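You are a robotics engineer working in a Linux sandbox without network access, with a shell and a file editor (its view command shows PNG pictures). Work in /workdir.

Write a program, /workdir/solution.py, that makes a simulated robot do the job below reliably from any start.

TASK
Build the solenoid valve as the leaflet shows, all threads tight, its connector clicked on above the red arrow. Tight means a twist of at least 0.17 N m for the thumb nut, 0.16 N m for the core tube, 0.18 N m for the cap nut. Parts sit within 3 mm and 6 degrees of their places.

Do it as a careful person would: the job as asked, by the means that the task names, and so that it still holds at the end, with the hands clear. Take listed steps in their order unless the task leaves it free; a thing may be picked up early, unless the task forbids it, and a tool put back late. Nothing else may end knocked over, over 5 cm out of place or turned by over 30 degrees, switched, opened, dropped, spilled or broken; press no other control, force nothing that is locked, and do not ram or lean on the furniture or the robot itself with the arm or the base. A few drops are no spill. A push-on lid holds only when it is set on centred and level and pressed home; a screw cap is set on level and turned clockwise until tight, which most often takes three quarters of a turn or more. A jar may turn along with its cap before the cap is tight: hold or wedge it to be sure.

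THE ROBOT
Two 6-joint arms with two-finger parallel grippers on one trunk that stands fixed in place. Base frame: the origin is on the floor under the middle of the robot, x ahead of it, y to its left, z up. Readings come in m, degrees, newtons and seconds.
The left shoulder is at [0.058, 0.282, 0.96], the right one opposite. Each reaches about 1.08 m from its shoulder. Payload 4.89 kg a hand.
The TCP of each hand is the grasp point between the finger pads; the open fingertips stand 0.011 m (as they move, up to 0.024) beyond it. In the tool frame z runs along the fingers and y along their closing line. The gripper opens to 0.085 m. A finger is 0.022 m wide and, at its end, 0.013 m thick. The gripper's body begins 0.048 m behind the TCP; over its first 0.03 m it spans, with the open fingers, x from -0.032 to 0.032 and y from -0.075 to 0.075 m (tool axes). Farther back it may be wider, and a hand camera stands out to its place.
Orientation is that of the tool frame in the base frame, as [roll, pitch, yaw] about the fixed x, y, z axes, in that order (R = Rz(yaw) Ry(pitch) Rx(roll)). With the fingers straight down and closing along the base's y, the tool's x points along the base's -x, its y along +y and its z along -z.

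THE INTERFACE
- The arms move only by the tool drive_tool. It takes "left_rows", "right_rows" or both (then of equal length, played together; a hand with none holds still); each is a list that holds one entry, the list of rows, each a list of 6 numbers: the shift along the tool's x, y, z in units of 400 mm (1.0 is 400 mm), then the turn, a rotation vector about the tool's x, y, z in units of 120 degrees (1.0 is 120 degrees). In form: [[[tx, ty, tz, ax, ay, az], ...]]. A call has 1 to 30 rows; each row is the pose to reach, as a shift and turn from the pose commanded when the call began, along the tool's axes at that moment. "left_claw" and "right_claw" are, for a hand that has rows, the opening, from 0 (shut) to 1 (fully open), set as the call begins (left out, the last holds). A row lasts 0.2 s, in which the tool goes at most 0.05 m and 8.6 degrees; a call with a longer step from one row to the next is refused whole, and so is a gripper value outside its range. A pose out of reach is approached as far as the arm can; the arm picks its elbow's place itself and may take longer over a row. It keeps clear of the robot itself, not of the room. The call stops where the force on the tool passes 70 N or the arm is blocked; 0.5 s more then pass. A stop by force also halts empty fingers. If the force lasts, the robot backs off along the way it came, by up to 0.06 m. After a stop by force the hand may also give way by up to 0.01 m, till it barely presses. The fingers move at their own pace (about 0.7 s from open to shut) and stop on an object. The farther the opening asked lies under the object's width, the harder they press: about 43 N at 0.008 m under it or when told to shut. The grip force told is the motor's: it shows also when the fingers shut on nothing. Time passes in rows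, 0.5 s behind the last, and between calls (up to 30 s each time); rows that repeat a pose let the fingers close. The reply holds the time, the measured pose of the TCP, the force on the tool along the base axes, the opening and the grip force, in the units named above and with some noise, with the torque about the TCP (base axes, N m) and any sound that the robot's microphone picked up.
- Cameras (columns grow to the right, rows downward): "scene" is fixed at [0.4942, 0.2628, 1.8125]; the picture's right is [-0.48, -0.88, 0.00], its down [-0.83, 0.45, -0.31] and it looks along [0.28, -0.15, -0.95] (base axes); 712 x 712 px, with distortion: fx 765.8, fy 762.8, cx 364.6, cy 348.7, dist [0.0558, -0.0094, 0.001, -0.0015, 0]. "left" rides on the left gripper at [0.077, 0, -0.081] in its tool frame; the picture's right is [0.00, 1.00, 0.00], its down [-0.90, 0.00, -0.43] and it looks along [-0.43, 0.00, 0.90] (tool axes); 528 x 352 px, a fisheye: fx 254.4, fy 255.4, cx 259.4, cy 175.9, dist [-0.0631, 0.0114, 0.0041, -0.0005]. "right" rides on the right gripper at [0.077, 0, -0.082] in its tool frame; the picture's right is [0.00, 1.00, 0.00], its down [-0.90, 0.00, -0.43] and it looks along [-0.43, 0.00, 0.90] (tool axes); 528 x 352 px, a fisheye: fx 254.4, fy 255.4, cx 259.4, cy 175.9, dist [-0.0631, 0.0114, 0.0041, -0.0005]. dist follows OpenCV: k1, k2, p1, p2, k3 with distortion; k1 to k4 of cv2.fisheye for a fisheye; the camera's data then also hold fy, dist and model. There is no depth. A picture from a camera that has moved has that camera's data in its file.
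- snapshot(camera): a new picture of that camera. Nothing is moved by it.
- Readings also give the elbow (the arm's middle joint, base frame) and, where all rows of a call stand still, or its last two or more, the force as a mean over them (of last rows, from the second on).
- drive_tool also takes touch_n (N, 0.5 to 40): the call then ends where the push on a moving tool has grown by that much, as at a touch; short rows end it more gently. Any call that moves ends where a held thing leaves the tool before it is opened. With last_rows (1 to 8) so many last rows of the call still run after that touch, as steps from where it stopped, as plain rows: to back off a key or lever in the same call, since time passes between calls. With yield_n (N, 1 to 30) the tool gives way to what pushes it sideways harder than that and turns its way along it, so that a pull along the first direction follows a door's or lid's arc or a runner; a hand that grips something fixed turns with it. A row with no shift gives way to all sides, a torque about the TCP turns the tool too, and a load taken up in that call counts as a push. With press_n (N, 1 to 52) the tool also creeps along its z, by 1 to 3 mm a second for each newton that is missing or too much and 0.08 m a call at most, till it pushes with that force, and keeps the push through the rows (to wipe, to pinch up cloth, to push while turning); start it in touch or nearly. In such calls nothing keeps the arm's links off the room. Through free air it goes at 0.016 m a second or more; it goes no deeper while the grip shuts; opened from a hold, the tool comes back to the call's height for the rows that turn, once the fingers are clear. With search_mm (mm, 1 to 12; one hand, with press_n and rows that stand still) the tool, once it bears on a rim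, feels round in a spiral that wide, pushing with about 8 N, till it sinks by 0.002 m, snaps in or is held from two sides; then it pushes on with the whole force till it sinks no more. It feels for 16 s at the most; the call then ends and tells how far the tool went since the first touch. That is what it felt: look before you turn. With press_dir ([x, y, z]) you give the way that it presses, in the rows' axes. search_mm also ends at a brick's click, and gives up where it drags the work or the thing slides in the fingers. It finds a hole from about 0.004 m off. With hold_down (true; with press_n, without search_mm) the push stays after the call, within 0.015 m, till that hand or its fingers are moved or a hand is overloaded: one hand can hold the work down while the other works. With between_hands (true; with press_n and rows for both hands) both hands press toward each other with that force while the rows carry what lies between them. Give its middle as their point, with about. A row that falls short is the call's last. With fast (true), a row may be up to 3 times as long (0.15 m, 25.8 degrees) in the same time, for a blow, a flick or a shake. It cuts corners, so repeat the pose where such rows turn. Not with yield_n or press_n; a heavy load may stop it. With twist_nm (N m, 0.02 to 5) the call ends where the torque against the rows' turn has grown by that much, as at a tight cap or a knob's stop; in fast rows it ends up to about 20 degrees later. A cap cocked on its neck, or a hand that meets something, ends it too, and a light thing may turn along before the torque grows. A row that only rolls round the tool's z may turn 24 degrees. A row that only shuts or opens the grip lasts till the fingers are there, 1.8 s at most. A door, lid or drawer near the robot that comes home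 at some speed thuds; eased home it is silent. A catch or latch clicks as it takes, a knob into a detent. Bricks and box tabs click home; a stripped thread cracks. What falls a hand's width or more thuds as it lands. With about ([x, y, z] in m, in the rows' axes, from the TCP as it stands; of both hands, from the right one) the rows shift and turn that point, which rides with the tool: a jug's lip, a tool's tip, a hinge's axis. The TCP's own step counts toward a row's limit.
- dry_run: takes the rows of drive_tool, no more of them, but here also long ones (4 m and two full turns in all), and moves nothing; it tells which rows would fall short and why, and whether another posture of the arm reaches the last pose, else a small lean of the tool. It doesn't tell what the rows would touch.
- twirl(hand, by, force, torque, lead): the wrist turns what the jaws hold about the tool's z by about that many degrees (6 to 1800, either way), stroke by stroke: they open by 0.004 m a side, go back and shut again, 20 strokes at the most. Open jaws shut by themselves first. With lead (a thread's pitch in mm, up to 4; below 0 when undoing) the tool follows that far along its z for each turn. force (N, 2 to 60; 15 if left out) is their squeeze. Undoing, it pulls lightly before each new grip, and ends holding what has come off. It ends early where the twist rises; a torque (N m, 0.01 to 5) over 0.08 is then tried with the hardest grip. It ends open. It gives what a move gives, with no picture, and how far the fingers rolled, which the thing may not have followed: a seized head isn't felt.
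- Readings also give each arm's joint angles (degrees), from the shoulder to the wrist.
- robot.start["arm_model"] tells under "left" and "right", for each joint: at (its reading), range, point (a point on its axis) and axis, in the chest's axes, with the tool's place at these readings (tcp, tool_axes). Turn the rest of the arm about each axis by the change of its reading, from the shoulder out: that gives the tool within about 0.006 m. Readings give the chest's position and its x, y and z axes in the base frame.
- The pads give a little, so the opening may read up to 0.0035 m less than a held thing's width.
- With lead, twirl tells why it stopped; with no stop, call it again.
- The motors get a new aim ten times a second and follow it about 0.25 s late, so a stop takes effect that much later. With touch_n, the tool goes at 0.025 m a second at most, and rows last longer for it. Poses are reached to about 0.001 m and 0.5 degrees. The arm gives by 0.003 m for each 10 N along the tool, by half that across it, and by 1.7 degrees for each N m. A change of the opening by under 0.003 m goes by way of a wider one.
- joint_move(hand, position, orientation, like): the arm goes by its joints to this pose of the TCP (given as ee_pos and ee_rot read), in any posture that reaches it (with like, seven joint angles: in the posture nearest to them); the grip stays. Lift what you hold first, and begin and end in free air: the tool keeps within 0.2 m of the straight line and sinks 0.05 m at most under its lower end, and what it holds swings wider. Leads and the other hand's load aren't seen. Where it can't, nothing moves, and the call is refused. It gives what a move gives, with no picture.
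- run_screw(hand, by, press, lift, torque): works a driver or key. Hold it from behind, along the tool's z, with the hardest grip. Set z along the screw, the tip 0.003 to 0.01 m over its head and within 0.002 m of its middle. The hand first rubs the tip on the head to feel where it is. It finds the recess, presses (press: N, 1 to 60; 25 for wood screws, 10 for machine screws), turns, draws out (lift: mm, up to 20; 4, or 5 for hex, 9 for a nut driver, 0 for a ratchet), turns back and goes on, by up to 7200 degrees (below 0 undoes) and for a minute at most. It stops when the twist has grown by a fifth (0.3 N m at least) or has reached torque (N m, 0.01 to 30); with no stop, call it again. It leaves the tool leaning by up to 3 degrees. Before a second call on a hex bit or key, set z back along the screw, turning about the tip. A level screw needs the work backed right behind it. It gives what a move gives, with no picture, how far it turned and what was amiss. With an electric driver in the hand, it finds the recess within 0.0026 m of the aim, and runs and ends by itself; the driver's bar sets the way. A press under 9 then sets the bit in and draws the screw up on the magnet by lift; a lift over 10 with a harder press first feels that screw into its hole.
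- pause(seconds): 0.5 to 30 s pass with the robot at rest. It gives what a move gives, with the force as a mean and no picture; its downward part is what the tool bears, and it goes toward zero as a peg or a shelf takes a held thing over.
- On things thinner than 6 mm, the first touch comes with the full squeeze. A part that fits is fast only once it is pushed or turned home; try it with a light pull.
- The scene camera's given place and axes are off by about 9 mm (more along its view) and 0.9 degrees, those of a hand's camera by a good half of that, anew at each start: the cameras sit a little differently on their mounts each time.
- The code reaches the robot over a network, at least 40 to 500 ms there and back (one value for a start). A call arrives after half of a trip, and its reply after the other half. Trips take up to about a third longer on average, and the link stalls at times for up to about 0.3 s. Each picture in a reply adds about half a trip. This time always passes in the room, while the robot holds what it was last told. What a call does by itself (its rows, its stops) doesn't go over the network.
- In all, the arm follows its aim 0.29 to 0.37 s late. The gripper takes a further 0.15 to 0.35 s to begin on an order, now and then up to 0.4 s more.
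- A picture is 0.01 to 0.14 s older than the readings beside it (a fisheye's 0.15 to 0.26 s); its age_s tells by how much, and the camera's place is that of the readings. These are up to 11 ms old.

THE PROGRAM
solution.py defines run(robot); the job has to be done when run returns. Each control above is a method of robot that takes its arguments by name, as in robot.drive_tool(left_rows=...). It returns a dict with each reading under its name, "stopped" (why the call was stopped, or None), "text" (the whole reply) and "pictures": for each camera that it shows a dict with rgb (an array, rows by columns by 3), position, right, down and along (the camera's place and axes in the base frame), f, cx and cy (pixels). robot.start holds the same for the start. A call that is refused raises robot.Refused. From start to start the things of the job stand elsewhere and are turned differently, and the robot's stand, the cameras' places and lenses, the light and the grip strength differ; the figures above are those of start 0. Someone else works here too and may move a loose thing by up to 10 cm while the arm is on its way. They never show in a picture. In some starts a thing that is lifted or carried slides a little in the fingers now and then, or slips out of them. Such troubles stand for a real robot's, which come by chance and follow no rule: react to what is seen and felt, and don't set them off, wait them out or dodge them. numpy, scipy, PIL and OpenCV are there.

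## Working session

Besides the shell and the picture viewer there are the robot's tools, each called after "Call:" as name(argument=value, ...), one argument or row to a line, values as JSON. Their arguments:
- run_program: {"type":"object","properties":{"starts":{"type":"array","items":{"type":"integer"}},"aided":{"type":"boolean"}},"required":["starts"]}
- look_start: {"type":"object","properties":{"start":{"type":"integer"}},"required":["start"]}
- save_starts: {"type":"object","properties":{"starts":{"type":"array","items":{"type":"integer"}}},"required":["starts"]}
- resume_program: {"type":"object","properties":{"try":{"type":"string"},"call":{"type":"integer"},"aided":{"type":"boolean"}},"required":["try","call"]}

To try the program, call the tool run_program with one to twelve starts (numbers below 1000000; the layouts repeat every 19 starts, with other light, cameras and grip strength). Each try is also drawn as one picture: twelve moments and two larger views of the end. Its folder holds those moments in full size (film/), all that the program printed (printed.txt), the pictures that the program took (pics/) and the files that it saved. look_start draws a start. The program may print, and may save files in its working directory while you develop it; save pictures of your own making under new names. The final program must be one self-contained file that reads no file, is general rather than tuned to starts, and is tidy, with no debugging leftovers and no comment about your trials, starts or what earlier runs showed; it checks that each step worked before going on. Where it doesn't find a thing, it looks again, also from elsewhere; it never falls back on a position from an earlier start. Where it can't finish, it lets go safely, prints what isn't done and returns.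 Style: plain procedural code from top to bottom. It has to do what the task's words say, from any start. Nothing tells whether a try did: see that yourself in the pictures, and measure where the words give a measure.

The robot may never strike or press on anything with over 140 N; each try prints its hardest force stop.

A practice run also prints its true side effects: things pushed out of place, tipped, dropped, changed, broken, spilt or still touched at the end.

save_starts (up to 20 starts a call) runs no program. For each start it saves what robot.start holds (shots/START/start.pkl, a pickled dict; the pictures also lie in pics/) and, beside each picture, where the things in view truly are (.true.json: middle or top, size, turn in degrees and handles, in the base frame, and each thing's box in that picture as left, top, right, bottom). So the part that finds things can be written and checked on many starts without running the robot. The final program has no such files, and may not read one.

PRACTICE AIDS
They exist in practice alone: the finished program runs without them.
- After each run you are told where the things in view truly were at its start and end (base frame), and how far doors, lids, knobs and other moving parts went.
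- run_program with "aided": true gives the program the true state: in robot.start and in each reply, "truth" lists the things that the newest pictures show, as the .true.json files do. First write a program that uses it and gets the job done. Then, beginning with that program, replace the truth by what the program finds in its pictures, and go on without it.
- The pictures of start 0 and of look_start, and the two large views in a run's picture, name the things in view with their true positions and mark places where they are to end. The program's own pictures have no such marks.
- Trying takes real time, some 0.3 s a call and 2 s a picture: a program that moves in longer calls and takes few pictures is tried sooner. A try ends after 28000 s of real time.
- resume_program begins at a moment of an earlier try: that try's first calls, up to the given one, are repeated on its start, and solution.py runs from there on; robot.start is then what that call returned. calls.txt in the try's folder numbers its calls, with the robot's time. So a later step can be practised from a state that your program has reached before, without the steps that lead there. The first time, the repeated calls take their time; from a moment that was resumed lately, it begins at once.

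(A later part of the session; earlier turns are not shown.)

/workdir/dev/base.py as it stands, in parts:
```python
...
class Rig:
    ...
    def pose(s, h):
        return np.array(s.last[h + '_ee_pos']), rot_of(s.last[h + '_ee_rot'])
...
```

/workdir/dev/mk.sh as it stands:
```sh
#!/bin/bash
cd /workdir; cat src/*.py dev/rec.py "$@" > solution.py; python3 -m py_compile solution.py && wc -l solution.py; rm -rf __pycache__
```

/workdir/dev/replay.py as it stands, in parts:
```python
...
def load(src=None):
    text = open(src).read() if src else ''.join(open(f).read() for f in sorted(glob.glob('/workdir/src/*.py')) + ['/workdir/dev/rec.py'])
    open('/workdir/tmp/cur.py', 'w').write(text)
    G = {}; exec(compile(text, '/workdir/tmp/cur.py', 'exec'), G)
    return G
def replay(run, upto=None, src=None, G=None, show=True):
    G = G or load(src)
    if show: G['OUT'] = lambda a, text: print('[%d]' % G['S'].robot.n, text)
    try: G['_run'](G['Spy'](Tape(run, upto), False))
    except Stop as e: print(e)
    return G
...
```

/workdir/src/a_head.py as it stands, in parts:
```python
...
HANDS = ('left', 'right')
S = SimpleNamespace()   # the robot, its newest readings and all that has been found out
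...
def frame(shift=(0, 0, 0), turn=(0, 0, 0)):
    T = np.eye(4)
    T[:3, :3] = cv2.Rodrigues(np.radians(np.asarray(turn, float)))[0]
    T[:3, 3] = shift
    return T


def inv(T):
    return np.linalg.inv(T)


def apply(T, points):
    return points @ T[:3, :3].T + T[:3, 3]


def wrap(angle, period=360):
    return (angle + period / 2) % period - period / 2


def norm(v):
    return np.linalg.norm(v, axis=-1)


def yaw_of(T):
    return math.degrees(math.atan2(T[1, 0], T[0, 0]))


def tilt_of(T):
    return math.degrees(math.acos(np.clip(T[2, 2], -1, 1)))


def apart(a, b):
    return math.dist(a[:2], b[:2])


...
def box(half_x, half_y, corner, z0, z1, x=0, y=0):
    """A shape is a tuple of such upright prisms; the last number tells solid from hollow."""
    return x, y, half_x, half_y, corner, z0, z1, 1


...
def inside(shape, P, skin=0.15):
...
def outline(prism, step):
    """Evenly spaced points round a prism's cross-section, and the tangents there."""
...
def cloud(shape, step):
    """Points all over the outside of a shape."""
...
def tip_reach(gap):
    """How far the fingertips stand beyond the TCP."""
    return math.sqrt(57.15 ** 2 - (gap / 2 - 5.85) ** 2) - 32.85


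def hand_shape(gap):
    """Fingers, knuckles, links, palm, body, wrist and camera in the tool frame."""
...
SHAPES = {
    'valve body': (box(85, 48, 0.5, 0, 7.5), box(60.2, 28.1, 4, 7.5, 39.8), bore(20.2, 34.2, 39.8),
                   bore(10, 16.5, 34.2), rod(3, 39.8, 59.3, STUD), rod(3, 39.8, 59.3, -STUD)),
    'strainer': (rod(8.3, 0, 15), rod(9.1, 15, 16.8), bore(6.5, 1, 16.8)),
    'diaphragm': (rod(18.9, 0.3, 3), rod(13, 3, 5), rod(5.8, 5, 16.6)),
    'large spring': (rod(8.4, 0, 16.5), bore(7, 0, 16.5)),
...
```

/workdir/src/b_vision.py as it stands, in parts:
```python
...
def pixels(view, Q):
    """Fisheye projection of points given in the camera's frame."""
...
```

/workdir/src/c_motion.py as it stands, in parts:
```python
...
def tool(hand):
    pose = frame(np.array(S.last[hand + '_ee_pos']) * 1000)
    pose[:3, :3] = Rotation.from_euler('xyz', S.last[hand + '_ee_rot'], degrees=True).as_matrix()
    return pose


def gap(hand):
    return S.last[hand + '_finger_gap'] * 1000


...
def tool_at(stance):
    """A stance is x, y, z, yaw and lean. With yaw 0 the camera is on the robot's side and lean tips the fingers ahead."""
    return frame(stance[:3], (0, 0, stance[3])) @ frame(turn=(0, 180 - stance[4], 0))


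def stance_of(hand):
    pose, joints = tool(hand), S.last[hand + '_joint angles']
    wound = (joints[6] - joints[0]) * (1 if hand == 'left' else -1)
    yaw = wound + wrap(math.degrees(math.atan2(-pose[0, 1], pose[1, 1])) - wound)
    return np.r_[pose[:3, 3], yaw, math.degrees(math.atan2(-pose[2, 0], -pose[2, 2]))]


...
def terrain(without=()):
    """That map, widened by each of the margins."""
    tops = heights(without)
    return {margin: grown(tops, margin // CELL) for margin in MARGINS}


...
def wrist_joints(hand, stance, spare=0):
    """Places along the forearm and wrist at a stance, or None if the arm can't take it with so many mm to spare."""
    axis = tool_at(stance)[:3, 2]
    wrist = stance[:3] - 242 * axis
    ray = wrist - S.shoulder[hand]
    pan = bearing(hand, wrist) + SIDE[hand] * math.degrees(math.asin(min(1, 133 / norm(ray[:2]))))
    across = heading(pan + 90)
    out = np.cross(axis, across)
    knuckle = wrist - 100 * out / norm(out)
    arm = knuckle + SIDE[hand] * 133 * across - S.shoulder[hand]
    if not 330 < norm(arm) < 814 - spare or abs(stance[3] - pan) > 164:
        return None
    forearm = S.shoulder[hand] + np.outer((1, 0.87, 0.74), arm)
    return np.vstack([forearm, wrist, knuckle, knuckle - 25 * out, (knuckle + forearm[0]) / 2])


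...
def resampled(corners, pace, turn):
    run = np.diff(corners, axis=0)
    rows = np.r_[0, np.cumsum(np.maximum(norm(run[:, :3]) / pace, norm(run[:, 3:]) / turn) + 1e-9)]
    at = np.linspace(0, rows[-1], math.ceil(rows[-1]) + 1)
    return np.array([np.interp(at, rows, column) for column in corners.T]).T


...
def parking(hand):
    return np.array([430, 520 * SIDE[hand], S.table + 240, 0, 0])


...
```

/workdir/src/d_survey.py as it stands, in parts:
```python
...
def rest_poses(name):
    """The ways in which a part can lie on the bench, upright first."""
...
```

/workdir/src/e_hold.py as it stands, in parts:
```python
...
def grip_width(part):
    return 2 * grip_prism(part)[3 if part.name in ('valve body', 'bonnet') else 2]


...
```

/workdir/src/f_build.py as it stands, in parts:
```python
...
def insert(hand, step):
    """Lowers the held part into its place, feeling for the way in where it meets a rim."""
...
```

Call:
run_program(
  starts=[0,2,13,16],
  aided=true,
)

```text
start 0: the program ran to its end; ended at 0 s after 0 calls; force stops 0; side effects: none; picture: runs/013_start0/film.png
truly, at the start (base frame, m): valve body middle [0.775, 0.136, 0.77], turned -17.0 degrees; strainer middle [0.643, 0.008, 0.748], turned -50.0 degrees; diaphragm middle [0.829, 0.361, 0.748], turned -73.0 degrees; large spring middle [0.797, 0.426, 0.748], turned -179.0 degrees; valve bonnet middle [0.671, 0.365, 0.755], turned 61.0 degrees; plunger middle [0.841, -0.124, 0.759], turned -3.0 degrees; small spring middle [0.829, -0.241, 0.747], turned 36.0 degrees; valve coil middle [0.729, -0.04, 0.761], turned 53.0 degrees; coil ring middle [0.755, -0.179, 0.744], turned 22.0 degrees; thumb nut middle [0.761, 0.356, 0.751], turned 53.0 degrees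; thumb nut middle [0.647, 0.139, 0.751], turned -143.0 degrees; core tube middle [0.888, -0.299, 0.777], turned 84.0 degrees; cap nut middle [0.828, -0.39, 0.747], turned 43.0 degrees; connector middle [0.673, -0.254, 0.755], turned 178.0 degrees
truly, at the end (base frame, m): valve body middle [0.775, 0.136, 0.77], turned -17.0 degrees; strainer middle [0.643, 0.008, 0.748], turned -50.0 degrees; diaphragm middle [0.829, 0.361, 0.748], turned -73.0 degrees; large spring middle [0.797, 0.426, 0.748], turned -179.0 degrees; valve bonnet middle [0.671, 0.365, 0.755], turned 61.0 degrees; plunger middle [0.841, -0.124, 0.759], turned -3.0 degrees; small spring middle [0.829, -0.241, 0.747], turned 36.0 degrees; valve coil middle [0.729, -0.04, 0.761], turned 53.0 degrees; coil ring middle [0.755, -0.179, 0.744], turned 22.0 degrees; thumb nut middle [0.761, 0.356, 0.751], turned 53.0 degrees; thumb nut middle [0.647, 0.139, 0.751], turned -143.0 degrees; core tube middle [0.888, -0.299, 0.777], turned 84.0 degrees; cap nut middle [0.828, -0.39, 0.747], turned 43.0 degrees; connector middle [0.673, -0.254, 0.755], turned 178.0 degrees
Traceback (most recent call last):
  File "solution.py", line 1336, in run
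    _run(Spy(robot))
    ~~~~^^^^^^^^^^^^
  File "solution.py", line 1272, in run
    travel(hand, parking(hand))
    ~~~~~~^^^^^^^^^^^^^^^^^^^^^
  File "solution.py", line 562, in travel
    raise Trouble(f'no free way for the {hand} hand')
<run_path>.Trouble: no free way for the left hand

start 2: the program ran to its end; ended at 0 s after 0 calls; force stops 0; side effects: none; picture: runs/013_start2/film.png
truly, at the start (base frame, m): valve body middle [0.766, -0.104, 0.77], turned -94.0 degrees; strainer middle [0.636, 0.163, 0.748], turned -155.0 degrees; diaphragm middle [0.888, -0.087, 0.748], turned 88.0 degrees; large spring middle [0.672, -0.162, 0.748], turned -35.0 degrees; valve bonnet middle [0.75, 0.079, 0.755], turned 86.0 degrees; plunger middle [1.052, -0.388, 0.759], turned -118.0 degrees; small spring middle [0.67, 0.039, 0.747], turned 169.0 degrees; valve coil middle [0.733, -0.269, 0.761], turned -76.0 degrees; coil ring middle [0.819, -0.326, 0.744], turned -141.0 degrees; thumb nut middle [0.817, 0.257, 0.751], turned -74.0 degrees; thumb nut middle [0.66, -0.076, 0.751], turned 164.0 degrees; core tube middle [0.677, -0.342, 0.777], turned -54.0 degrees; cap nut middle [0.629, -0.194, 0.747], turned 88.0 degrees; connector middle [0.769, -0.432, 0.755], turned -122.0 degrees
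truly, at the end (base frame, m): valve body middle [0.766, -0.104, 0.77], turned -94.0 degrees; strainer middle [0.636, 0.163, 0.748], turned -155.0 degrees; diaphragm middle [0.888, -0.087, 0.748], turned 88.0 degrees; large spring middle [0.672, -0.162, 0.748], turned -35.0 degrees; valve bonnet middle [0.75, 0.079, 0.755], turned 86.0 degrees; plunger middle [1.052, -0.388, 0.759], turned -118.0 degrees; small spring middle [0.67, 0.039, 0.747], turned 169.0 degrees; valve coil middle [0.733, -0.269, 0.761], turned -76.0 degrees; coil ring middle [0.819, -0.326, 0.744], turned -141.0 degrees; thumb nut middle [0.817, 0.257, 0.751], turned -74.0 degrees; thumb nut middle [0.66, -0.076, 0.751], turned 164.0 degrees; core tube middle [0.677, -0.342, 0.777], turned -54.0 degrees; cap nut middle [0.629, -0.194, 0.747], turned 88.0 degrees; connector middle [0.769, -0.432, 0.755], turned -122.0 degrees
Traceback (most recent call last):
  File "solution.py", line 1336, in run
    _run(Spy(robot))
    ~~~~^^^^^^^^^^^^
  File "solution.py", line 1272, in run
    travel(hand, parking(hand))
    ~~~~~~^^^^^^^^^^^^^^^^^^^^^
  File "solution.py", line 562, in travel
    raise Trouble(f'no free way for the {hand} hand')
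<run_path>.Trouble: no free way for the left hand

start 13: the program ran to its end; ended at 0 s after 0 calls; force stops 0; side effects: none; picture: runs/013_start13/film.png
truly, at the start (base frame, m): valve body middle [0.883, -0.017, 0.77], turned 179.0 degrees; strainer middle [0.894, 0.244, 0.748], turned 36.0 degrees; diaphragm middle [0.698, 0.239, 0.748], turned 140.0 degrees; large spring middle [0.836, 0.151, 0.748], turned 49.0 degrees; valve bonnet middle [0.879, 0.403, 0.755], turned 42.0 degrees; plunger middle [0.798, -0.124, 0.759], turned -122.0 degrees; small spring middle [0.743, -0.049, 0.747], turned -150.0 degrees; valve coil middle [0.862, -0.274, 0.761], turned -55.0 degrees; coil ring middle [0.687, -0.043, 0.744], turned 145.0 degrees; thumb nut middle [0.843, 0.076, 0.751], turned -35.0 degrees; thumb nut middle [0.703, 0.047, 0.751], turned -40.0 degrees; core tube middle [0.865, -0.11, 0.777], turned -137.0 degrees; cap nut middle [0.704, -0.194, 0.747], turned 135.0 degrees; connector middle [0.897, -0.192, 0.755], turned 60.0 degrees
truly, at the end (base frame, m): valve body middle [0.883, -0.017, 0.77], turned 179.0 degrees; strainer middle [0.894, 0.244, 0.748], turned 36.0 degrees; diaphragm middle [0.698, 0.239, 0.748], turned 140.0 degrees; large spring middle [0.836, 0.151, 0.748], turned 49.0 degrees; valve bonnet middle [0.879, 0.403, 0.755], turned 42.0 degrees; plunger middle [0.798, -0.124, 0.759], turned -122.0 degrees; small spring middle [0.743, -0.049, 0.747], turned -150.0 degrees; valve coil middle [0.862, -0.274, 0.761], turned -55.0 degrees; coil ring middle [0.687, -0.043, 0.744], turned 145.0 degrees; thumb nut middle [0.843, 0.076, 0.751], turned -35.0 degrees; thumb nut middle [0.703, 0.047, 0.751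], turned -40.0 degrees; core tube middle [0.865, -0.11, 0.777], turned -137.0 degrees; cap nut middle [0.704, -0.194, 0.747], turned 135.0 degrees; connector middle [0.897, -0.192, 0.755], turned 60.0 degrees
Traceback (most recent call last):
  File "solution.py", line 1336, in run
    _run(Spy(robot))
    ~~~~^^^^^^^^^^^^
  File "solution.py", line 1272, in run
    travel(hand, parking(hand))
    ~~~~~~^^^^^^^^^^^^^^^^^^^^^
  File "solution.py", line 562, in travel
    raise Trouble(f'no free way for the {hand} hand')
<run_path>.Trouble: no free way for the left hand

start 16: the program ran to its end; ended at 0 s after 0 calls; force stops 0; side effects: none; picture: runs/013_start16/film.png
truly, at the start (base frame, m): valve body middle [0.716, -0.051, 0.77], turned 38.0 degrees; strainer middle [0.92, -0.016, 0.748], turned 90.0 degrees; diaphragm middle [0.903, 0.148, 0.748], turned -88.0 degrees; large spring middle [0.82, 0.129, 0.748], turned -47.0 degrees; valve bonnet middle [0.745, 0.232, 0.755], turned 92.0 degrees; plunger middle [0.838, -0.319, 0.759], turned 170.0 degrees; small spring middle [0.733, -0.214, 0.747], turned 128.0 degrees; valve coil middle [0.87, -0.583, 0.761], turned 93.0 degrees; coil ring middle [0.759, -0.531, 0.744], turned 94.0 degrees; thumb nut middle [0.678, 0.294, 0.751], turned 44.0 degrees; thumb nut middle [0.877, -0.102, 0.751], turned -36.0 degrees; core tube middle [0.851, -0.174, 0.777], turned 159.0 degrees; cap nut middle [0.782, -0.246, 0.747], turned 54.0 degrees; connector middle [0.913, -0.291, 0.755], turned -11.0 degrees
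truly, at the end (base frame, m): valve body middle [0.716, -0.051, 0.77], turned 38.0 degrees; strainer middle [0.92, -0.016, 0.748], turned 90.0 degrees; diaphragm middle [0.903, 0.148, 0.748], turned -88.0 degrees; large spring middle [0.82, 0.129, 0.748], turned -47.0 degrees; valve bonnet middle [0.745, 0.232, 0.755], turned 92.0 degrees; plunger middle [0.838, -0.319, 0.759], turned 170.0 degrees; small spring middle [0.733, -0.214, 0.747], turned 128.0 degrees; valve coil middle [0.87, -0.583, 0.761], turned 93.0 degrees; coil ring middle [0.759, -0.531, 0.744], turned 94.0 degrees; thumb nut middle [0.678, 0.294, 0.751], turned 44.0 degrees; thumb nut middle [0.877, -0.102, 0.751], turned -36.0 degrees; core tube middle [0.851, -0.174, 0.777], turned 159.0 degrees; cap nut middle [0.782, -0.246, 0.747], turned 54.0 degrees; connector middle [0.913, -0.291, 0.755], turned -11.0 degrees
Traceback (most recent call last):
  File "solution.py", line 1336, in run
    _run(Spy(robot))
    ~~~~^^^^^^^^^^^^
  File "solution.py", line 1272, in run
    travel(hand, parking(hand))
    ~~~~~~^^^^^^^^^^^^^^^^^^^^^
  File "solution.py", line 562, in travel
    raise Trouble(f'no free way for the {hand} hand')
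<run_path>.Trouble: no free way for the left hand
```

```bash
cd /workdir && cat > dev/mock.py <<'EOF'
"""A crude stand-in for the robot, to shake out logic errors."""
import sys, json, pickle, time, math, cv2, numpy as np, traceback
sys.path.insert(0, '/workdir/dev')
import replay
from scipy.spatial.transform import Rotation
from types import SimpleNamespace as NS
COL = {'valve body': (200, 160, 70), 'strainer': (190, 190, 185), 'diaphragm': (35, 35, 35), 'large spring': (170, 170, 175), 'bonnet': (205, 165, 75), 'thumb nut': (180, 180, 185),
       'plunger': (160, 160, 170), 'small spring': (170, 170, 175), 'core tube': (200, 190, 150), 'coil': (40, 40, 45), 'coil ring': (50, 50, 50), 'cap nut': (190, 60, 50), 'connector': (45, 45, 45)}
NOM = np.eye(4); NOM[:3, :3] = np.array([[0, 1, 0], [-.9022, 0, -.4313], [-.4313, 0, .9022]]).T; NOM[:3, 3] = [77.2, 0, -81.5]
class Mock:
    class Refused(Exception): pass
    def __init__(self, G, k, seed=0):
        self.G = g = NS(**G); self.rng = np.random.default_rng(seed + k)
        st = pickle.load(open('/workdir/shots/%d/start.pkl' % k, 'rb')); T = json.load(open('/workdir/shots/%d/pics/000_scene.true.json' % k))['things']
        self.things = []
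        for t in T:
            n = t['name'].replace('valve bonnet', 'bonnet').replace('valve coil', 'coil')
            if n in g.SHAPES:
                self.things.append(NS(name=n, built=None, pose=g.frame(np.r_[np.array(t['centre'][:2]) * 1000, 740], (0, 0, t['yaw'])) @ g.frame((0, {'connector': 5.5, 'coil': 13.5}.get(n, 0), 0))))
        self.valve = [t for t in self.things if t.name == 'valve body'][0]
        self.tool = {}; self.yaw = {}; self.gap = {}; self.held = {}; self.t = 0; self.st = st; self.events = {}; self.hook = None; self.carries = 0
        self.mount = {h: g.frame(self.rng.normal(0, 2.5, 3), self.rng.normal(0, 0.3, 3)) for h in g.HANDS}
        for h in g.HANDS:
            P = g.frame(np.array(st[h + '_ee_pos']) * 1000); P[:3, :3] = Rotation.from_euler('xyz', st[h + '_ee_rot'], degrees=True).as_matrix()
            self.tool[h] = P; self.yaw[h] = math.degrees(math.atan2(-P[0, 1], P[1, 1])); self.gap[h] = 85.; self.held[h] = None
        self.start = dict(st, **self.reply())
    def say(self, *a):
        key = ' '.join(map(str, a[:3]))
        if self.events.get(key, -99) < self.t - 20: print('   MOCK [%d]' % getattr(getattr(self.G.S, 'robot', None), 'n', 0), *a)
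        self.events[key] = self.t
    def reply(self, stopped=None, text=''):
        r = {'t': round(self.t, 1), 'stopped': stopped, 'text': text + ('\nstopped: ' + stopped if stopped else ''), 'pictures': {}}
        for h, P in self.tool.items():
            r.update({h + '_ee_pos': np.round(P[:3, 3] / 1000, 4).tolist(), h + '_ee_rot': np.round(Rotation.from_matrix(P[:3, :3]).as_euler('xyz', degrees=True), 1).tolist(), h + '_finger_gap': self.gap[h] / 1000, h + '_finger_force': 0,
                      h + '_contact_force': [0, 0, 0], h + '_wrist_torque': [0, 0, 0], h + '_joint angles': [0] * 6 + [self.yaw[h] * (1 if h == 'left' else -1)]})
        return r
    def settle(self, part):
        g = self.G; part.built = None
        rel = g.inv(self.valve.pose) @ part.pose
        for s in g.STEPS:
            if s.name == part.name and g.apart(rel[:3, 3], (s.x, s.y)) < 2.5 and rel[2, 3] < s.stop + 3 and g.tilt_of(rel) < 5:
                part.built = s; part.pose = self.valve.pose @ g.frame((s.x, s.y, s.stop if s.tips else s.seat), (0, 0, g.yaw_of(rel))); part.rel = g.inv(self.valve.pose) @ part.pose
                return
        mid = g.apply(part.pose, g.cloud(g.SHAPES[part.name], 3)); drop = mid[:, 2].min() - 740; mid = mid.mean(0)
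        if drop > 3: self.say('dropped', part.name, 'by %.0f' % drop)
        tilt = g.tilt_of(part.pose); rest = min(g.rest_poses(part.name), key=lambda p: abs(g.tilt_of(p) - tilt))
        if g.tilt_of(rest) < 5: part.pose = g.frame(np.r_[mid[:2], 740], (0, 0, g.yaw_of(part.pose))) @ g.frame(-np.r_[g.cloud(g.SHAPES[part.name], 3).mean(0)[:2], 0])
        else: part.pose = g.frame(np.r_[mid[:2], 740], (0, 0, math.degrees(math.atan2(part.pose[1, 2], part.pose[0, 2]) - math.atan2(rest[1, 2], rest[0, 2])))) @ rest
    def claw(self, h, want):
        g = self.G
        if want > self.gap[h]:
            if self.held[h]: part, self.held[h] = self.held[h][0], None; self.settle(part)
            self.gap[h] = want; return
        if self.held[h]: return
        best = None
        for t in self.things:
            P = g.apply(g.inv(self.tool[h]) @ t.pose, g.cloud(g.SHAPES[t.name], 1.0)); tip = g.tip_reach(max(want, 10))
            P = P[(abs(P[:, 0]) < 11) & (P[:, 2] < tip) & (P[:, 2] > tip - 37) & (abs(P[:, 1]) < self.gap[h] / 2)]
            if len(P) and np.ptp(P[:, 1]) > want and (best is None or np.ptp(P[:, 1]) > best[0]): best = (np.ptp(P[:, 1]), t, (P[:, 1].max() + P[:, 1].min()) / 2)
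        if best:
            w, t, y = best; rel = g.frame((0, -y, 0)) @ g.inv(self.tool[h]) @ t.pose; self.held[h] = (t, rel); self.gap[h] = w - 0.2; t.built = None; t.pose = self.tool[h] @ rel; self.carries += 1
        else: self.gap[h] = want
    def blocked(self, h, P):
        g = self.G
        if self.held[h]:
            part, rel = self.held[h]; pose = P @ rel; loc = g.inv(self.valve.pose) @ pose
            if g.apply(pose, g.cloud(g.SHAPES[part.name], 3))[:, 2].min() < 739: return True
            for s in g.STEPS:
                if s.name == part.name and g.apart(loc[:3, 3], (s.x, s.y)) < 4 and loc[2, 3] < s.stop - 0.8: return True
    def check(self, h):
        g = self.G; P = self.tool[h]
        pts = g.apply(P, g.cloud(g.hand_shape(self.gap[h] + 0.6), 4))
        if pts[:, 2].min() < 739.5: self.say('hand', h, 'in table')
        if ((pts[:, 0] > 1120 + (pts[:, 2] - 740) / 1.9) & (pts[:, 2] < 1005)).any(): self.say('hand', h, 'in leaflet')
        if self.held[h]: load = g.apply(self.held[h][0].pose, g.cloud(g.SHAPES[self.held[h][0].name], 3))
        for t in self.things:
            if self.held[h] and t is self.held[h][0]: continue
            if g.norm(t.pose[:3, 3] - P[:3, 3]) < 260:
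                if g.inside(g.SHAPES[t.name], g.apply(g.inv(t.pose), pts), 0.8).any(): self.say('hand', h, 'hits ' + t.name)
                if self.held[h] and not t.built and t is not self.valve and g.inside(g.SHAPES[t.name], g.apply(g.inv(t.pose), load), 0.5).any(): self.say('load', h, 'hits ' + t.name)
        other = self.tool[g.HANDS[h == 'left']]
        if g.apart(other[:3, 3], P[:3, 3]) < 200: self.say('hands', 'near', 'each other')
    def drive_tool(self, **kw):
        g = self.G; stopped = None; text = ''
        for h in g.HANDS:
            if h + '_rows' not in kw: continue
            rows = kw[h + '_rows'][0]; assert 1 <= len(rows) <= 30, len(rows)
            Ts = [np.eye(4)] + [g.frame(np.array(r[:3]) * 400, np.array(r[3:]) * 120) for r in rows]
            for a, b in zip(Ts, Ts[1:]):
                d = g.inv(a) @ b; rv = Rotation.from_matrix(d[:3, :3]).as_rotvec(degrees=True)
                if g.norm(d[:3, 3]) > 50 or g.norm(rv) > (24 if g.norm(rv[:2]) < 0.01 and g.norm(d[:3, 3]) < 0.01 else 8.6): raise self.Refused('step too long %s %s' % (d[:3, 3], rv))
            if h + '_claw' in kw: self.claw(h, kw[h + '_claw'] * 85)
            P0 = self.tool[h].copy(); self.t += 0.7 + 0.2 * len(rows)
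            if 'press_n' in kw:
                if self.held[h] and self.held[h][0].name == 'connector' and kw['press_n'] > 12:
                    text = 'heard: snap'; part, rel = self.held[h]; self.tool[h][2, 3] -= part.pose[2, 3] - 740 - 86.6; part.pose = self.tool[h] @ rel
                continue
            for a, b in zip(Ts, Ts[1:]):
                d = g.inv(a) @ b; n = max(1, math.ceil(g.norm(d[:3, 3]) / (0.5 if 'touch_n' in kw else 12)))
                for i in range(1, n + 1):
                    P = P0 @ a @ g.frame(d[:3, 3] * i / n, Rotation.from_matrix(d[:3, :3]).as_rotvec(degrees=True) * i / n)
                    if P[2, 3] < self.tool[h][2, 3] - 0.1 and self.blocked(h, P):
                        stopped = 'the force on the tool changed by as much as was asked'
                        if 'touch_n' not in kw: self.say('crash', h, '')
                        break
                    yaw = self.yaw[h] + g.wrap(math.degrees(math.atan2(-P[0, 1], P[1, 1])) - self.yaw[h])
                    lean = math.degrees(math.atan2(-P[2, 0], -P[2, 2]))
                    if hasattr(g.S, 'shoulder') and g.wrist_joints(h, np.r_[P[:3, 3], yaw, lean], -3) is None: self.say('out of reach', h, '', P[:3, 3], yaw, lean)
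                    self.tool[h] = P; self.yaw[h] = yaw
                    if self.held[h]:
                        self.held[h][0].pose = P @ self.held[h][1]
                        for t in self.things:
                            if t.built: t.pose = self.valve.pose @ t.rel
                    if 'touch_n' not in kw or i == n: self.check(h)
                if stopped: break
                if self.hook and self.held[h]:
                    stopped = self.hook(self, h)
                    if stopped: break
            if len(rows) > 1 and not stopped and g.norm(Ts[-1][:2, 3]) > 0.01: self.tool[h][:2, 3] += self.rng.normal(0, 0.2, 2)
        return self.reply(stopped, text)
    def twirl(self, hand, by, lead=0, torque=0, force=15):
        g = self.G; self.t += 30; P = self.tool[hand]
        for t in self.things:
            if t.built and t.built.tips and g.apart(t.pose[:3, 3], P[:3, 3]) < 3 and abs(P[2, 3] - 24 - 740 - t.built.tips) < 6:
                d = min(by / 360 * lead if by > 0 else by / 360 * abs(lead), t.pose[2, 3] - 740 - t.built.seat); t.pose[2, 3] -= d; t.rel[2, 3] -= d; P[2, 3] -= d; self.gap[hand] = g.grip_width(t) + 12
                r = self.reply('the twist at the wrist rose to the torque asked for' if t.pose[2, 3] - 740 - t.built.seat < 0.01 else None); r['fingers rolled'] = d * 360
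                return r
        self.gap[hand] = 0.2
        return self.reply('the grip shut on nothing')
    def pause(self, seconds): self.t += seconds; return self.reply()
    def snapshot(self, camera):
        g = self.G; h = camera; self.t += 0.3; given = self.tool[h] @ NOM; eye = given @ self.mount[h]; E = g.inv(eye); K = 2
        v = NS(dist=np.array([-0.0631, 0.0114, 0.0041, -0.0005]), focal=np.array([254.4, 255.4]) * K, centre=(np.array([259.4, 175.9]) + 0.5) * K - 0.5)
        if not hasattr(Mock, 'rays'):
            u = np.stack(np.meshgrid(np.arange(528.), np.arange(352.)), -1); d = (u - (259.4, 175.9)) / (254.4, 255.4); r = g.norm(d) + 1e-9; a = r.copy(); k = v.dist
            for _ in range(8): a = r / (1 + a ** 2 * (k[0] + a ** 2 * (k[1] + a ** 2 * (k[2] + a ** 2 * k[3]))))
            Mock.rays = np.dstack([d / r[..., None] * np.sin(a)[..., None], np.cos(a)])
        R = Mock.rays @ eye[:3, :3].T; s = (740 - eye[2, 3]) / np.minimum(R[..., 2], -1e-3); X = eye[:3, 3] + R * s[..., None]
        img = np.where(((X[..., 0] > 570) & (X[..., 0] < 1120) & (abs(X[..., 1]) < 680))[..., None], np.uint8([70, 125, 100]), np.uint8([190, 170, 150])); img = cv2.resize(img, None, fx=K, fy=K)
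        def poly(P, col):
            Q = g.apply(E, P)
            if (Q[:, 2] > 0.3 * g.norm(Q)).all(): cv2.fillConvexPoly(img, cv2.convexHull(np.int32(g.pixels(v, Q) * 16)), [float(c) for c in np.clip(col, 0, 255)], shift=4)
        def paint(shape, pose, col):
            e = g.apply(g.inv(pose), eye[:3, 3]); up = e[2] > max(p[6] for p in shape) / 2
            for i, p in sorted(enumerate(shape), key=lambda ip: (ip[1][6] + 0.1 * (ip[1][7] < 0) - 0.0001 * math.dist(ip[1][:2], e[:2])) * (1 if up else -1)):
                rim = g.outline(p, 2)[0]; ends = [g.apply(pose, np.c_[rim, np.full(len(rim), z)]) for z in p[5:7]]
                if p[7] > 0: poly(np.vstack(ends), np.array(col) * (0.6 + 0.07 * i) - 5)
                if e[2] > p[6] or e[2] < p[5]: poly(ends[int(e[2] > p[6])], (np.array(col) * (1 + 0.1 * (i % 2)) + 25) * (1 if p[7] > 0 else 0.35))
        for t in sorted(self.things, key=lambda t: -g.apart((self.valve if t.built else t).pose[:3, 3], eye[:3, 3]) + (t.built.seat / 1000 if t.built else 0) + 1000 * any(x and x[0] is t for x in self.held.values())):
            if t.built and t.built.name in ('strainer',) and any(o.built and o.name == 'diaphragm' for o in self.things): continue
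            paint(g.SHAPES[t.name], t.pose, COL[t.name])
            if t is self.valve and g.apply(g.inv(t.pose), eye[:3, 3])[1] < -20: poly(g.apply(t.pose, np.array([(-8, -33, 7.5), (8, -33, 7.5), (0, -46, 7.5)])), (200, 30, 30))
        for side in (-1, 1):
            tip = g.tip_reach(self.gap[h]); b = g.box(11, 6.5, 1, tip - 40, tip, 0, side * (self.gap[h] / 2 + 6.5)); rim = g.outline(b, 3)[0]
            poly(g.apply(self.tool[h], np.vstack([np.c_[rim, np.full(len(rim), z)] for z in b[5:7]])), (30, 30, 30))
        img = cv2.GaussianBlur(cv2.resize(img, None, fx=1 / K, fy=1 / K, interpolation=cv2.INTER_AREA), (0, 0), 0.5)
        r = self.reply(); r['pictures'] = {h: dict(rgb=img, position=given[:3, 3] / 1000, right=given[:3, 0], down=given[:3, 1], along=given[:3, 2], f=254.4, fy=255.4, cx=259.4, cy=175.9, dist=v.dist)}
        r['truth'] = [dict(name={'bonnet': 'valve bonnet', 'coil': 'valve coil'}.get(t.name, t.name), centre=g.apply(t.pose, np.array([0, -{'connector': 5.5, 'coil': 13.5}.get(t.name, 0), 0])) / 1000, yaw=g.yaw_of(t.pose), tilt=g.tilt_of(t.pose), foot_top_z=[t.pose[2, 3] / 1000]) for t in self.things]
        return r
def trial(k, show=('TROUBLE', 'drag'), hook=None, prepare=None, seed=0):
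    G = replay.load(); m = Mock(G, k, seed); m.hook = hook; t0 = time.time()
    if prepare: prepare(m)
    G['OUT'] = lambda a, text: (show is None or a[0] in show or 'restage' in a[2:3]) and print('  [%d]' % G['S'].robot.n, text)
    try: G['_run'](G['Spy'](m, False))
    except BaseException: print(traceback.format_exc()[-1200:])
    print('layout', k, 'built', sum(bool(t.built) for t in m.things), 'calls', G['S'].robot.n, 't %.0f' % m.t, 'cpu %.0f' % (time.time() - t0), flush=True)
    return G, m
if __name__ == '__main__':
    for k in sys.argv[1:]:
        if k != '-v': trial(int(k), None if '-v' in sys.argv else ('TROUBLE', 'drag'))
EOF
export OMP_NUM_THREADS=1; timeout 500 python3 dev/mock.py 0 -v 2>&1 | head -40
```

```text
  [0] TROUBLE strainer no free way for the right hand 
  [0] TROUBLE strainer no free way for the right hand 
  [0] TROUBLE strainer no free way for the right hand 
  [0] TROUBLE strainer no free way for the right hand 
  [0] TROUBLE strainer no free way for the right hand 
Traceback (most recent call last):
  File "/workdir/dev/mock.py", line 164, in trial
    try: G['_run'](G['Spy'](m, False))
         ~~~~~~~~~^^^^^^^^^^^^^^^^^^^^
  File "/workdir/tmp/cur.py", line 1272, in run
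    travel(hand, parking(hand))
    ~~~~~~^^^^^^^^^^^^^^^^^^^^^
  File "/workdir/tmp/cur.py", line 562, in travel
    raise Trouble(f'no free way for the {hand} hand')
Trouble: no free way for the left hand

layout 0 built 0 calls 0 t 0 cpu 1
```

```bash
cd /workdir && cat > tmp/d.py <<'EOF'
import sys; sys.path.insert(0,'/workdir/dev')
from mock import *
G,m=trial(0,())
globals().update(G)
for h in HANDS:
    s=stance_of(h); print(s, S.shoulder[h], wrist_joints(h,s) is not None, wrist_joints(h,parking(h)) is not None)
    for pose in (s,parking(h)):
        axis = tool_at(pose)[:3, 2]; wrist = pose[:3] - 242 * axis; print(wrist, norm(wrist-S.shoulder[h]))
h='right'; goal=parking(h); start=stance_of(h); maps=terrain()
corners = np.array([start, goal]); way = resampled(corners * (1, 1, 0, 1, 1), 12, 6); way[:, 2] = np.linspace(start[2], goal[2], len(way))
print([wrist_joints(h,s) is not None for s in way])
print([wrist_joints(h,np.r_[s[:2],870,s[3:]]) is not None for s in way])
EOF
python3 tmp/d.py 2>&1 | tail -9; grep -h "right_ee_pos\|left_ee_pos" /dev/null; python3 -c "
import pickle
for k in range(19):
    s=pickle.load(open('/workdir/shots/%d/start.pkl'%k,'rb')); print(k,s['left_ee_pos'],s['left_ee_rot'],s['right_ee_pos'],s['right_ee_rot'],s['chest position'])"
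```

```text
layout 0 built 0 calls 0 t 0 cpu 1
[ 593.5  277.2 1013.6    0.    -0. ] [ 60.  419.9 960.1] True True
[ 593.5  277.2 1255.6] 626.3431886753459
[ 430.  520. 1222.] 464.2322909923436
[ 543.2 -137.6 1097.1    0.     0.1] [  60.  -420.1  960.1] True True
[ 542.78 -137.6  1339.1 ] 675.6635329864235
[ 430. -520. 1222.] 464.18920711278935
[True, True, True, True, True, True, True, True, True, True, True, True, True, True, True, True, True, True, True, True, True, True, True, True, True, True, True, True, True, True, True, True, True, True, True]
[True, True, True, True, True, True, True, True, True, True, True, True, True, True, True, True, True, True, True, True, True, True, False, False, False, False, False, False, False, False, False, False, False, False, False]
0 [0.5935, 0.2772, 1.0136] [180.0, 0.0, -180.0] [0.5432, -0.1376, 1.0971] [179.9, 0.1, 180.0] [-0.0, -0.0001, 0.9601]
1 [0.6425, 0.3447, 1.0103] [-180.0, 0.0, -180.0] [0.5212, -0.2058, 1.0984] [180.0, 0.0, 180.0] [0.0001, -0.0001, 0.9599]
2 [0.5433, 0.2452, 1.0511] [-180.0, 0.0, -180.0] [0.6859, -0.3422, 1.0311] [180.0, 0.0, -180.0] [-0.0001, 0.0001, 0.96]
3 [0.5224, 0.2031, 1.0481] [-180.0, 0.0, -180.0] [0.5332, -0.1725, 1.0668] [180.0, 0.0, 180.0] [0.0001, -0.0002, 0.96]
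4 [0.6171, 0.2364, 1.0198] [180.0, 0.0, -180.0] [0.6639, -0.2405, 1.0553] [-180.0, 0.0, 180.0] [0.0, -0.0002, 0.96]
5 [0.5196, 0.2104, 1.0249] [180.0, 0.0, -180.0] [0.5538, -0.2625, 0.9959] [-180.0, 0.0, -180.0] [-0.0002, 0.0001, 0.96]
6 [0.6484, 0.2292, 1.0205] [180.0, 0.0, 180.0] [0.5973, -0.2486, 1.0274] [180.0, 0.0, 180.0] [0.0, 0.0001, 0.9601]
7 [0.6782, 0.1676, 1.0156] [180.0, 0.0, 180.0] [0.5093, -0.3258, 1.0115] [180.0, 0.0, 180.0] [0.0001, 0.0, 0.96]
8 [0.5379, 0.1576, 1.0256] [180.0, 0.0, -180.0] [0.5412, -0.2931, 1.062] [-180.0, 0.0, -180.0] [-0.0, -0.0, 0.9601]
9 [0.5491, 0.1127, 1.0956] [180.0, 0.0, 180.0] [0.5697, -0.3338, 1.0967] [-180.0, 0.0, 180.0] [0.0002, 0.0001, 0.96]
10 [0.5231, 0.2018, 1.0341] [-180.0, 0.0, -180.0] [0.5597, -0.2415, 1.0871] [-180.0, 0.0, 180.0] [0.0001, 0.0, 0.96]
11 [0.5208, 0.2077, 1.0969] [180.0, 0.0, -180.0] [0.6002, -0.3427, 1.0159] [180.0, 0.0, -180.0] [0.0, -0.0001, 0.9602]
12 [0.5116, 0.229, 1.0637] [180.0, 0.0, 180.0] [0.5388, -0.155, 1.0309] [180.0, 0.0, -180.0] [-0.0, -0.0001, 0.9601]
13 [0.5245, 0.198, 1.0545] [-180.0, 0.0, 180.0] [0.6585, -0.3653, 1.0435] [-179.8, 0.1, 180.0] [-0.0001, 0.0001, 0.9599]
14 [0.6053, 0.1537, 1.0479] [180.0, 0.0, -180.0] [0.6029, -0.477, 1.0828] [180.0, 0.0, 180.0] [-0.0001, 0.0002, 0.9601]
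15 [0.5731, 0.2242, 1.0117] [-180.0, 0.0, -180.0] [0.5369, -0.1609, 0.9942] [180.0, 0.0, 180.0] [-0.0001, 0.0002, 0.9602]
16 [0.5146, 0.2221, 0.9994] [180.0, 0.0, 180.0] [0.4923, -0.268, 1.0845] [180.0, 0.0, -180.0] [0.0, 0.0001, 0.96]
17 [0.5841, 0.2088, 1.0236] [-180.0, 0.0, 180.0] [0.5123, -0.2273, 1.0698] [-180.0, 0.0, -180.0] [0.0001, 0.0001, 0.96]
18 [0.5908, 0.3248, 1.0238] [180.0, 0.0, 180.0] [0.5761, -0.2001, 1.0255] [180.0, 0.0, -180.0] [-0.0, 0.0, 0.96]
```

```bash
cd /workdir && sed -i 's/if not 330 < norm(arm)/if not 260 < norm(arm)/' src/c_motion.py && export OMP_NUM_THREADS=1; timeout 550 python3 dev/mock.py 0 -v 2>&1 | cut -c1-220 | head -70
```

```text
  [30] seen valve body 0.71 [775.13 135.97 740.  ] -17 0 <true [775. 136. 740.] yaw -17 tilt 0>
  [47] calibrated left [774.99 136.   740.27] -17.0 [0.45 0.1  2.02] [0.8, 0.74, 0.82, 0.85, 0.75, 0.72, 0.84, 0.83] <true [775. 136. 740.] yaw -17 tilt 0>
  [64] calibrated right [774.94 135.96 740.33] -16.99 [ 3.46  3.   -1.34] [0.87, 0.82, 0.78, 0.83, 0.74, 0.83, 0.79, 0.75] <true [775. 136. 740.] yaw -17 tilt 0>
  [64] seen valve body 0.67 [774.95 136.05 740.3 ] 163 0 <true [775. 136. 740.] yaw -17 tilt 0>
  [64] seen thumb nut 0.87 [647.17 138.94 740.3 ] 0 0 <true [647. 139. 740.] yaw -143 tilt 0>
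  [64] seen thumb nut 0.85 [760.99 356.04 740.3 ] 0 0 <true [761. 356. 740.] yaw 53 tilt 0>
  [64] seen core tube 0.83 [ 887.78 -299.12  740.3 ] 0 0 <true [ 888. -299.  740.] yaw 84 tilt 0>
  [64] seen strainer 0.82 [642.8   8.  740.3] 0 0 <true [643.   8. 740.] yaw -50 tilt 0>
  [64] seen bonnet 0.78 [671.12 364.97 740.3 ] 61 0 <true [671. 365. 740.] yaw 61 tilt 0>
  [64] seen cap nut 0.77 [ 827.9  -390.04  740.3 ] 0 0 <true [ 828. -390.  740.] yaw 43 tilt 0>
  [64] seen large spring 0.76 [796.82 425.98 740.3 ] 0 0 <true [797. 426. 740.] yaw -179 tilt 0>
  [64] seen plunger 0.76 [ 840.87 -124.04  740.3 ] 0 0 <true [ 841. -124.  740.] yaw -3 tilt 0>
  [64] seen coil ring 0.69 [ 754.97 -178.94  740.3 ] 0 0 <true [ 755. -179.  740.] yaw 22 tilt 0>
  [64] seen small spring 0.69 [ 828.91 -241.13  740.3 ] 0 0 <true [ 829. -241.  740.] yaw 36 tilt 0>
  [64] seen diaphragm 0.61 [828.95 361.08 740.3 ] 0 0 <true [829. 361. 740.] yaw -73 tilt 0>
  [64] seen coil 0.57 [718.17 -31.91 740.3 ] 53 0 <true [718. -32. 740.] yaw 53 tilt 0>
  [64] seen connector 0.54 [ 672.76 -259.49  740.3 ] 177 0 <true [ 673. -259.  740.] yaw 178 tilt 0>
  [64] arrow 0 210 
  [64] plan strainer build left [642.8    8.   775.04   0.     0.  ] -10.0 
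  [64] sighted left [774.99 136.   740.27] -17.0 0.79 <true [775. 136. 740.] yaw -17 tilt 0>
  [69] examined strainer [np.float64(0.91)] {'core tube': np.float64(0.02), 'plunger': np.float64(0.09), 'small spring': np.float64(0.22), 'large spring': np.float64(0.83)} 
  [69] found strainer [643.14   8.01 740.27] 0.0 0 <true [643.   8. 740.] yaw -50 tilt 0>
  [69] plan strainer build left [643.14   8.01 775.01   0.     0.  ] -10.0 
  [72] held strainer [ 0.16  0.   34.73] 17.99 0 
  [74] hold strainer slid 0.0 yaw 0.0 sup 0.89 0.89 <true [775. 136. 793.] yaw -60 tilt 0>
  [74] valve [ 0.02 -0.01] yaw -0.00 sup 0.78 
  [78] down strainer aimed [-0.15  0.02] at [-0.15  0.02] over stop -0.8 [0 0 0] 
  [84] inspected strainer [ 0.14 -0.05 -0.17] tilt 0.2 yaw 0.0 [0.86 0.87 0.52 0.46 0.14 0.3 ] <true [775. 136. 756.] yaw -60 tilt 0>
  [84] plan diaphragm build left [828.95 361.08 772.9  -90.     0.  ] -70.0 
  [88] examined diaphragm [np.float64(0.64)] {'coil ring': np.float64(0.2)} 
  [88] found diaphragm [829.02 360.97 740.27] 0.0 0 <true [829. 361. 740.] yaw -73 tilt 0>
  [88] plan diaphragm build left [829.02 360.97 772.87 -90.     0.  ] -70.0 
  [91] held diaphragm [-0.23  0.   32.63] 11.39 0 
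  [93] hold diaphragm slid 0.6 yaw 0.0 sup 0.87 0.90 <true [775. 136. 793.] yaw -53 tilt 0>
  [93] valve [0.06 0.01] yaw -0.01 sup 0.86 
  [96] down diaphragm aimed [ 0.09 -0.42] at [ 0.09 -0.42] over stop -0.6 [0 0 0] 
  [101] inspected diaphragm [ 1.11 -0.14  0.4 ] tilt 8.0 yaw 0.0 [0.61 0.6  0.6  0.23 0.16 0.04] <true [775. 136. 774.] yaw -53 tilt 0>
  [101] plan large spring build left [796.82 425.98 768.04  10.     0.  ] -10.0 
  [105] examined large spring [np.float64(0.84)] {'core tube': np.float64(0.02), 'small spring': np.float64(0.22), 'plunger': np.float64(0.19)} 
  [105] found large spring [797.15 426.06 740.27] 0.0 0 <true [797. 426. 740.] yaw -179 tilt 0>
  [105] plan large spring build left [797.15 426.06 768.01  10.     0.  ] -10.0 
  [108] held large spring [-0.04  0.   27.73] 16.6 0 
  [110] hold large spring slid 0.7 yaw 0.0 sup 0.75 0.81 <true [775. 136. 804.] yaw 161 tilt 0>
  [110] valve [-0.03 -0.04] yaw -0.02 sup 0.79 
  [112] down large spring aimed [-0.05 -0.21] at [-0.05 -0.21] over stop -0.6 [0 0 0] 
  [117] inspected large spring [ 0.15  0.11 -0.37] tilt 0.4 yaw 0.0 [0.95 0.95 0.93 0.12 0.26 0.26] <true [775. 136. 779.] yaw 161 tilt 0>
  [117] plan bonnet build left [671.12 364.97 772.88 -90.     0.  ] 12.0 
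  [121] examined bonnet [np.float64(0.84)] {} 
  [121] found bonnet [671.06 364.9  740.27] -119.0 0 <true [671. 365. 740.] yaw 61 tilt 0>
  [121] plan bonnet build left [671.06 364.9  772.84 -90.     0.  ] 12.01 
  [124] held bonnet [ 0.3   0.   32.63] 34.99 0 
  [126] hold bonnet slid 0.2 yaw -0.1 sup 0.78 0.78 <true [774. 136. 812.] yaw 163 tilt 0>
  [126] valve [ 0.14 -0.09] yaw -0.06 sup 0.87 
  [130] down bonnet aimed [-0.28 -0.26] at [-0.28 -0.26] over stop -0.7 [0 0 0] 
  [136] inspected bonnet [ 0.13  0.05 -0.19] tilt 0.0 yaw -0.0 [0.77 0.77 0.78 0.31 0.21 0.19] <true [775. 136. 780.] yaw 163 tilt 0>
  [136] plan thumb nut build left [647.17 138.94 774.25 -70.     0.  ] -70.0 
  [140] examined thumb nut [np.float64(0.95)] {'cap nut': np.float64(0.33), 'core tube': np.float64(0.09), 'connector': np.float64(0.13)} 
  [140] found thumb nut [647.08 138.86 740.27] 0.0 0 <true [647. 139. 740.] yaw -143 tilt 0>
  [140] plan thumb nut build left [647.08 138.86 774.22 -70.     0.  ] -70.0 
  [143] held thumb nut [-0.15  0.   33.93] 23.99 0 
  [145] hold thumb nut slid -0.1 yaw 0.0 sup 0.90 0.90 <true [821. 122. 812.] yaw -143 tilt 0>
  [145] valve [ 0.14 -0.05] yaw 0.03 sup 0.72 
  [148] down thumb nut aimed [-0.13  0.11] at [-0.13  0.11] over stop -0.7 [0 0 0] 
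  [162] screwed thumb nut 2376.0 the twist at the wrist rose to the torque asked for 
  [167] inspected thumb nut [ 0.14 -0.15 -0.21] tilt 0.4 yaw 0.0 [0.95 0.95 0.95 0.37 0.38 0.01] <true [821. 122. 788.] yaw -143 tilt 0>
  [167] plan thumb nut build left [760.99 356.04 774.25  10.     0.  ] -10.0 
  [171] examined thumb nut [np.float64(0.95)] {'cap nut': np.float64(0.3), 'core tube': np.float64(0.08), 'connector': np.float64(0.14)} 
  [171] found thumb nut [761.12 356.05 740.27] 0.0 0 <true [761. 356. 740.] yaw 53 tilt 0>
  [171] plan thumb nut build left [761.12 356.05 774.22  10.     0.  ] -10.0 
  [174] held thumb nut [-0.1   0.   33.93] 23.99 0 
```

```bash
cd /workdir && dev/mk.sh && export OMP_NUM_THREADS=1 && (nohup nice python3 dev/mock.py 13 15 17 10 11 3 8 1 2 4 5 6 7 9 12 14 16 18 > tmp/mock_all.txt 2>&1 &)
```

```text
1338 solution.py
```

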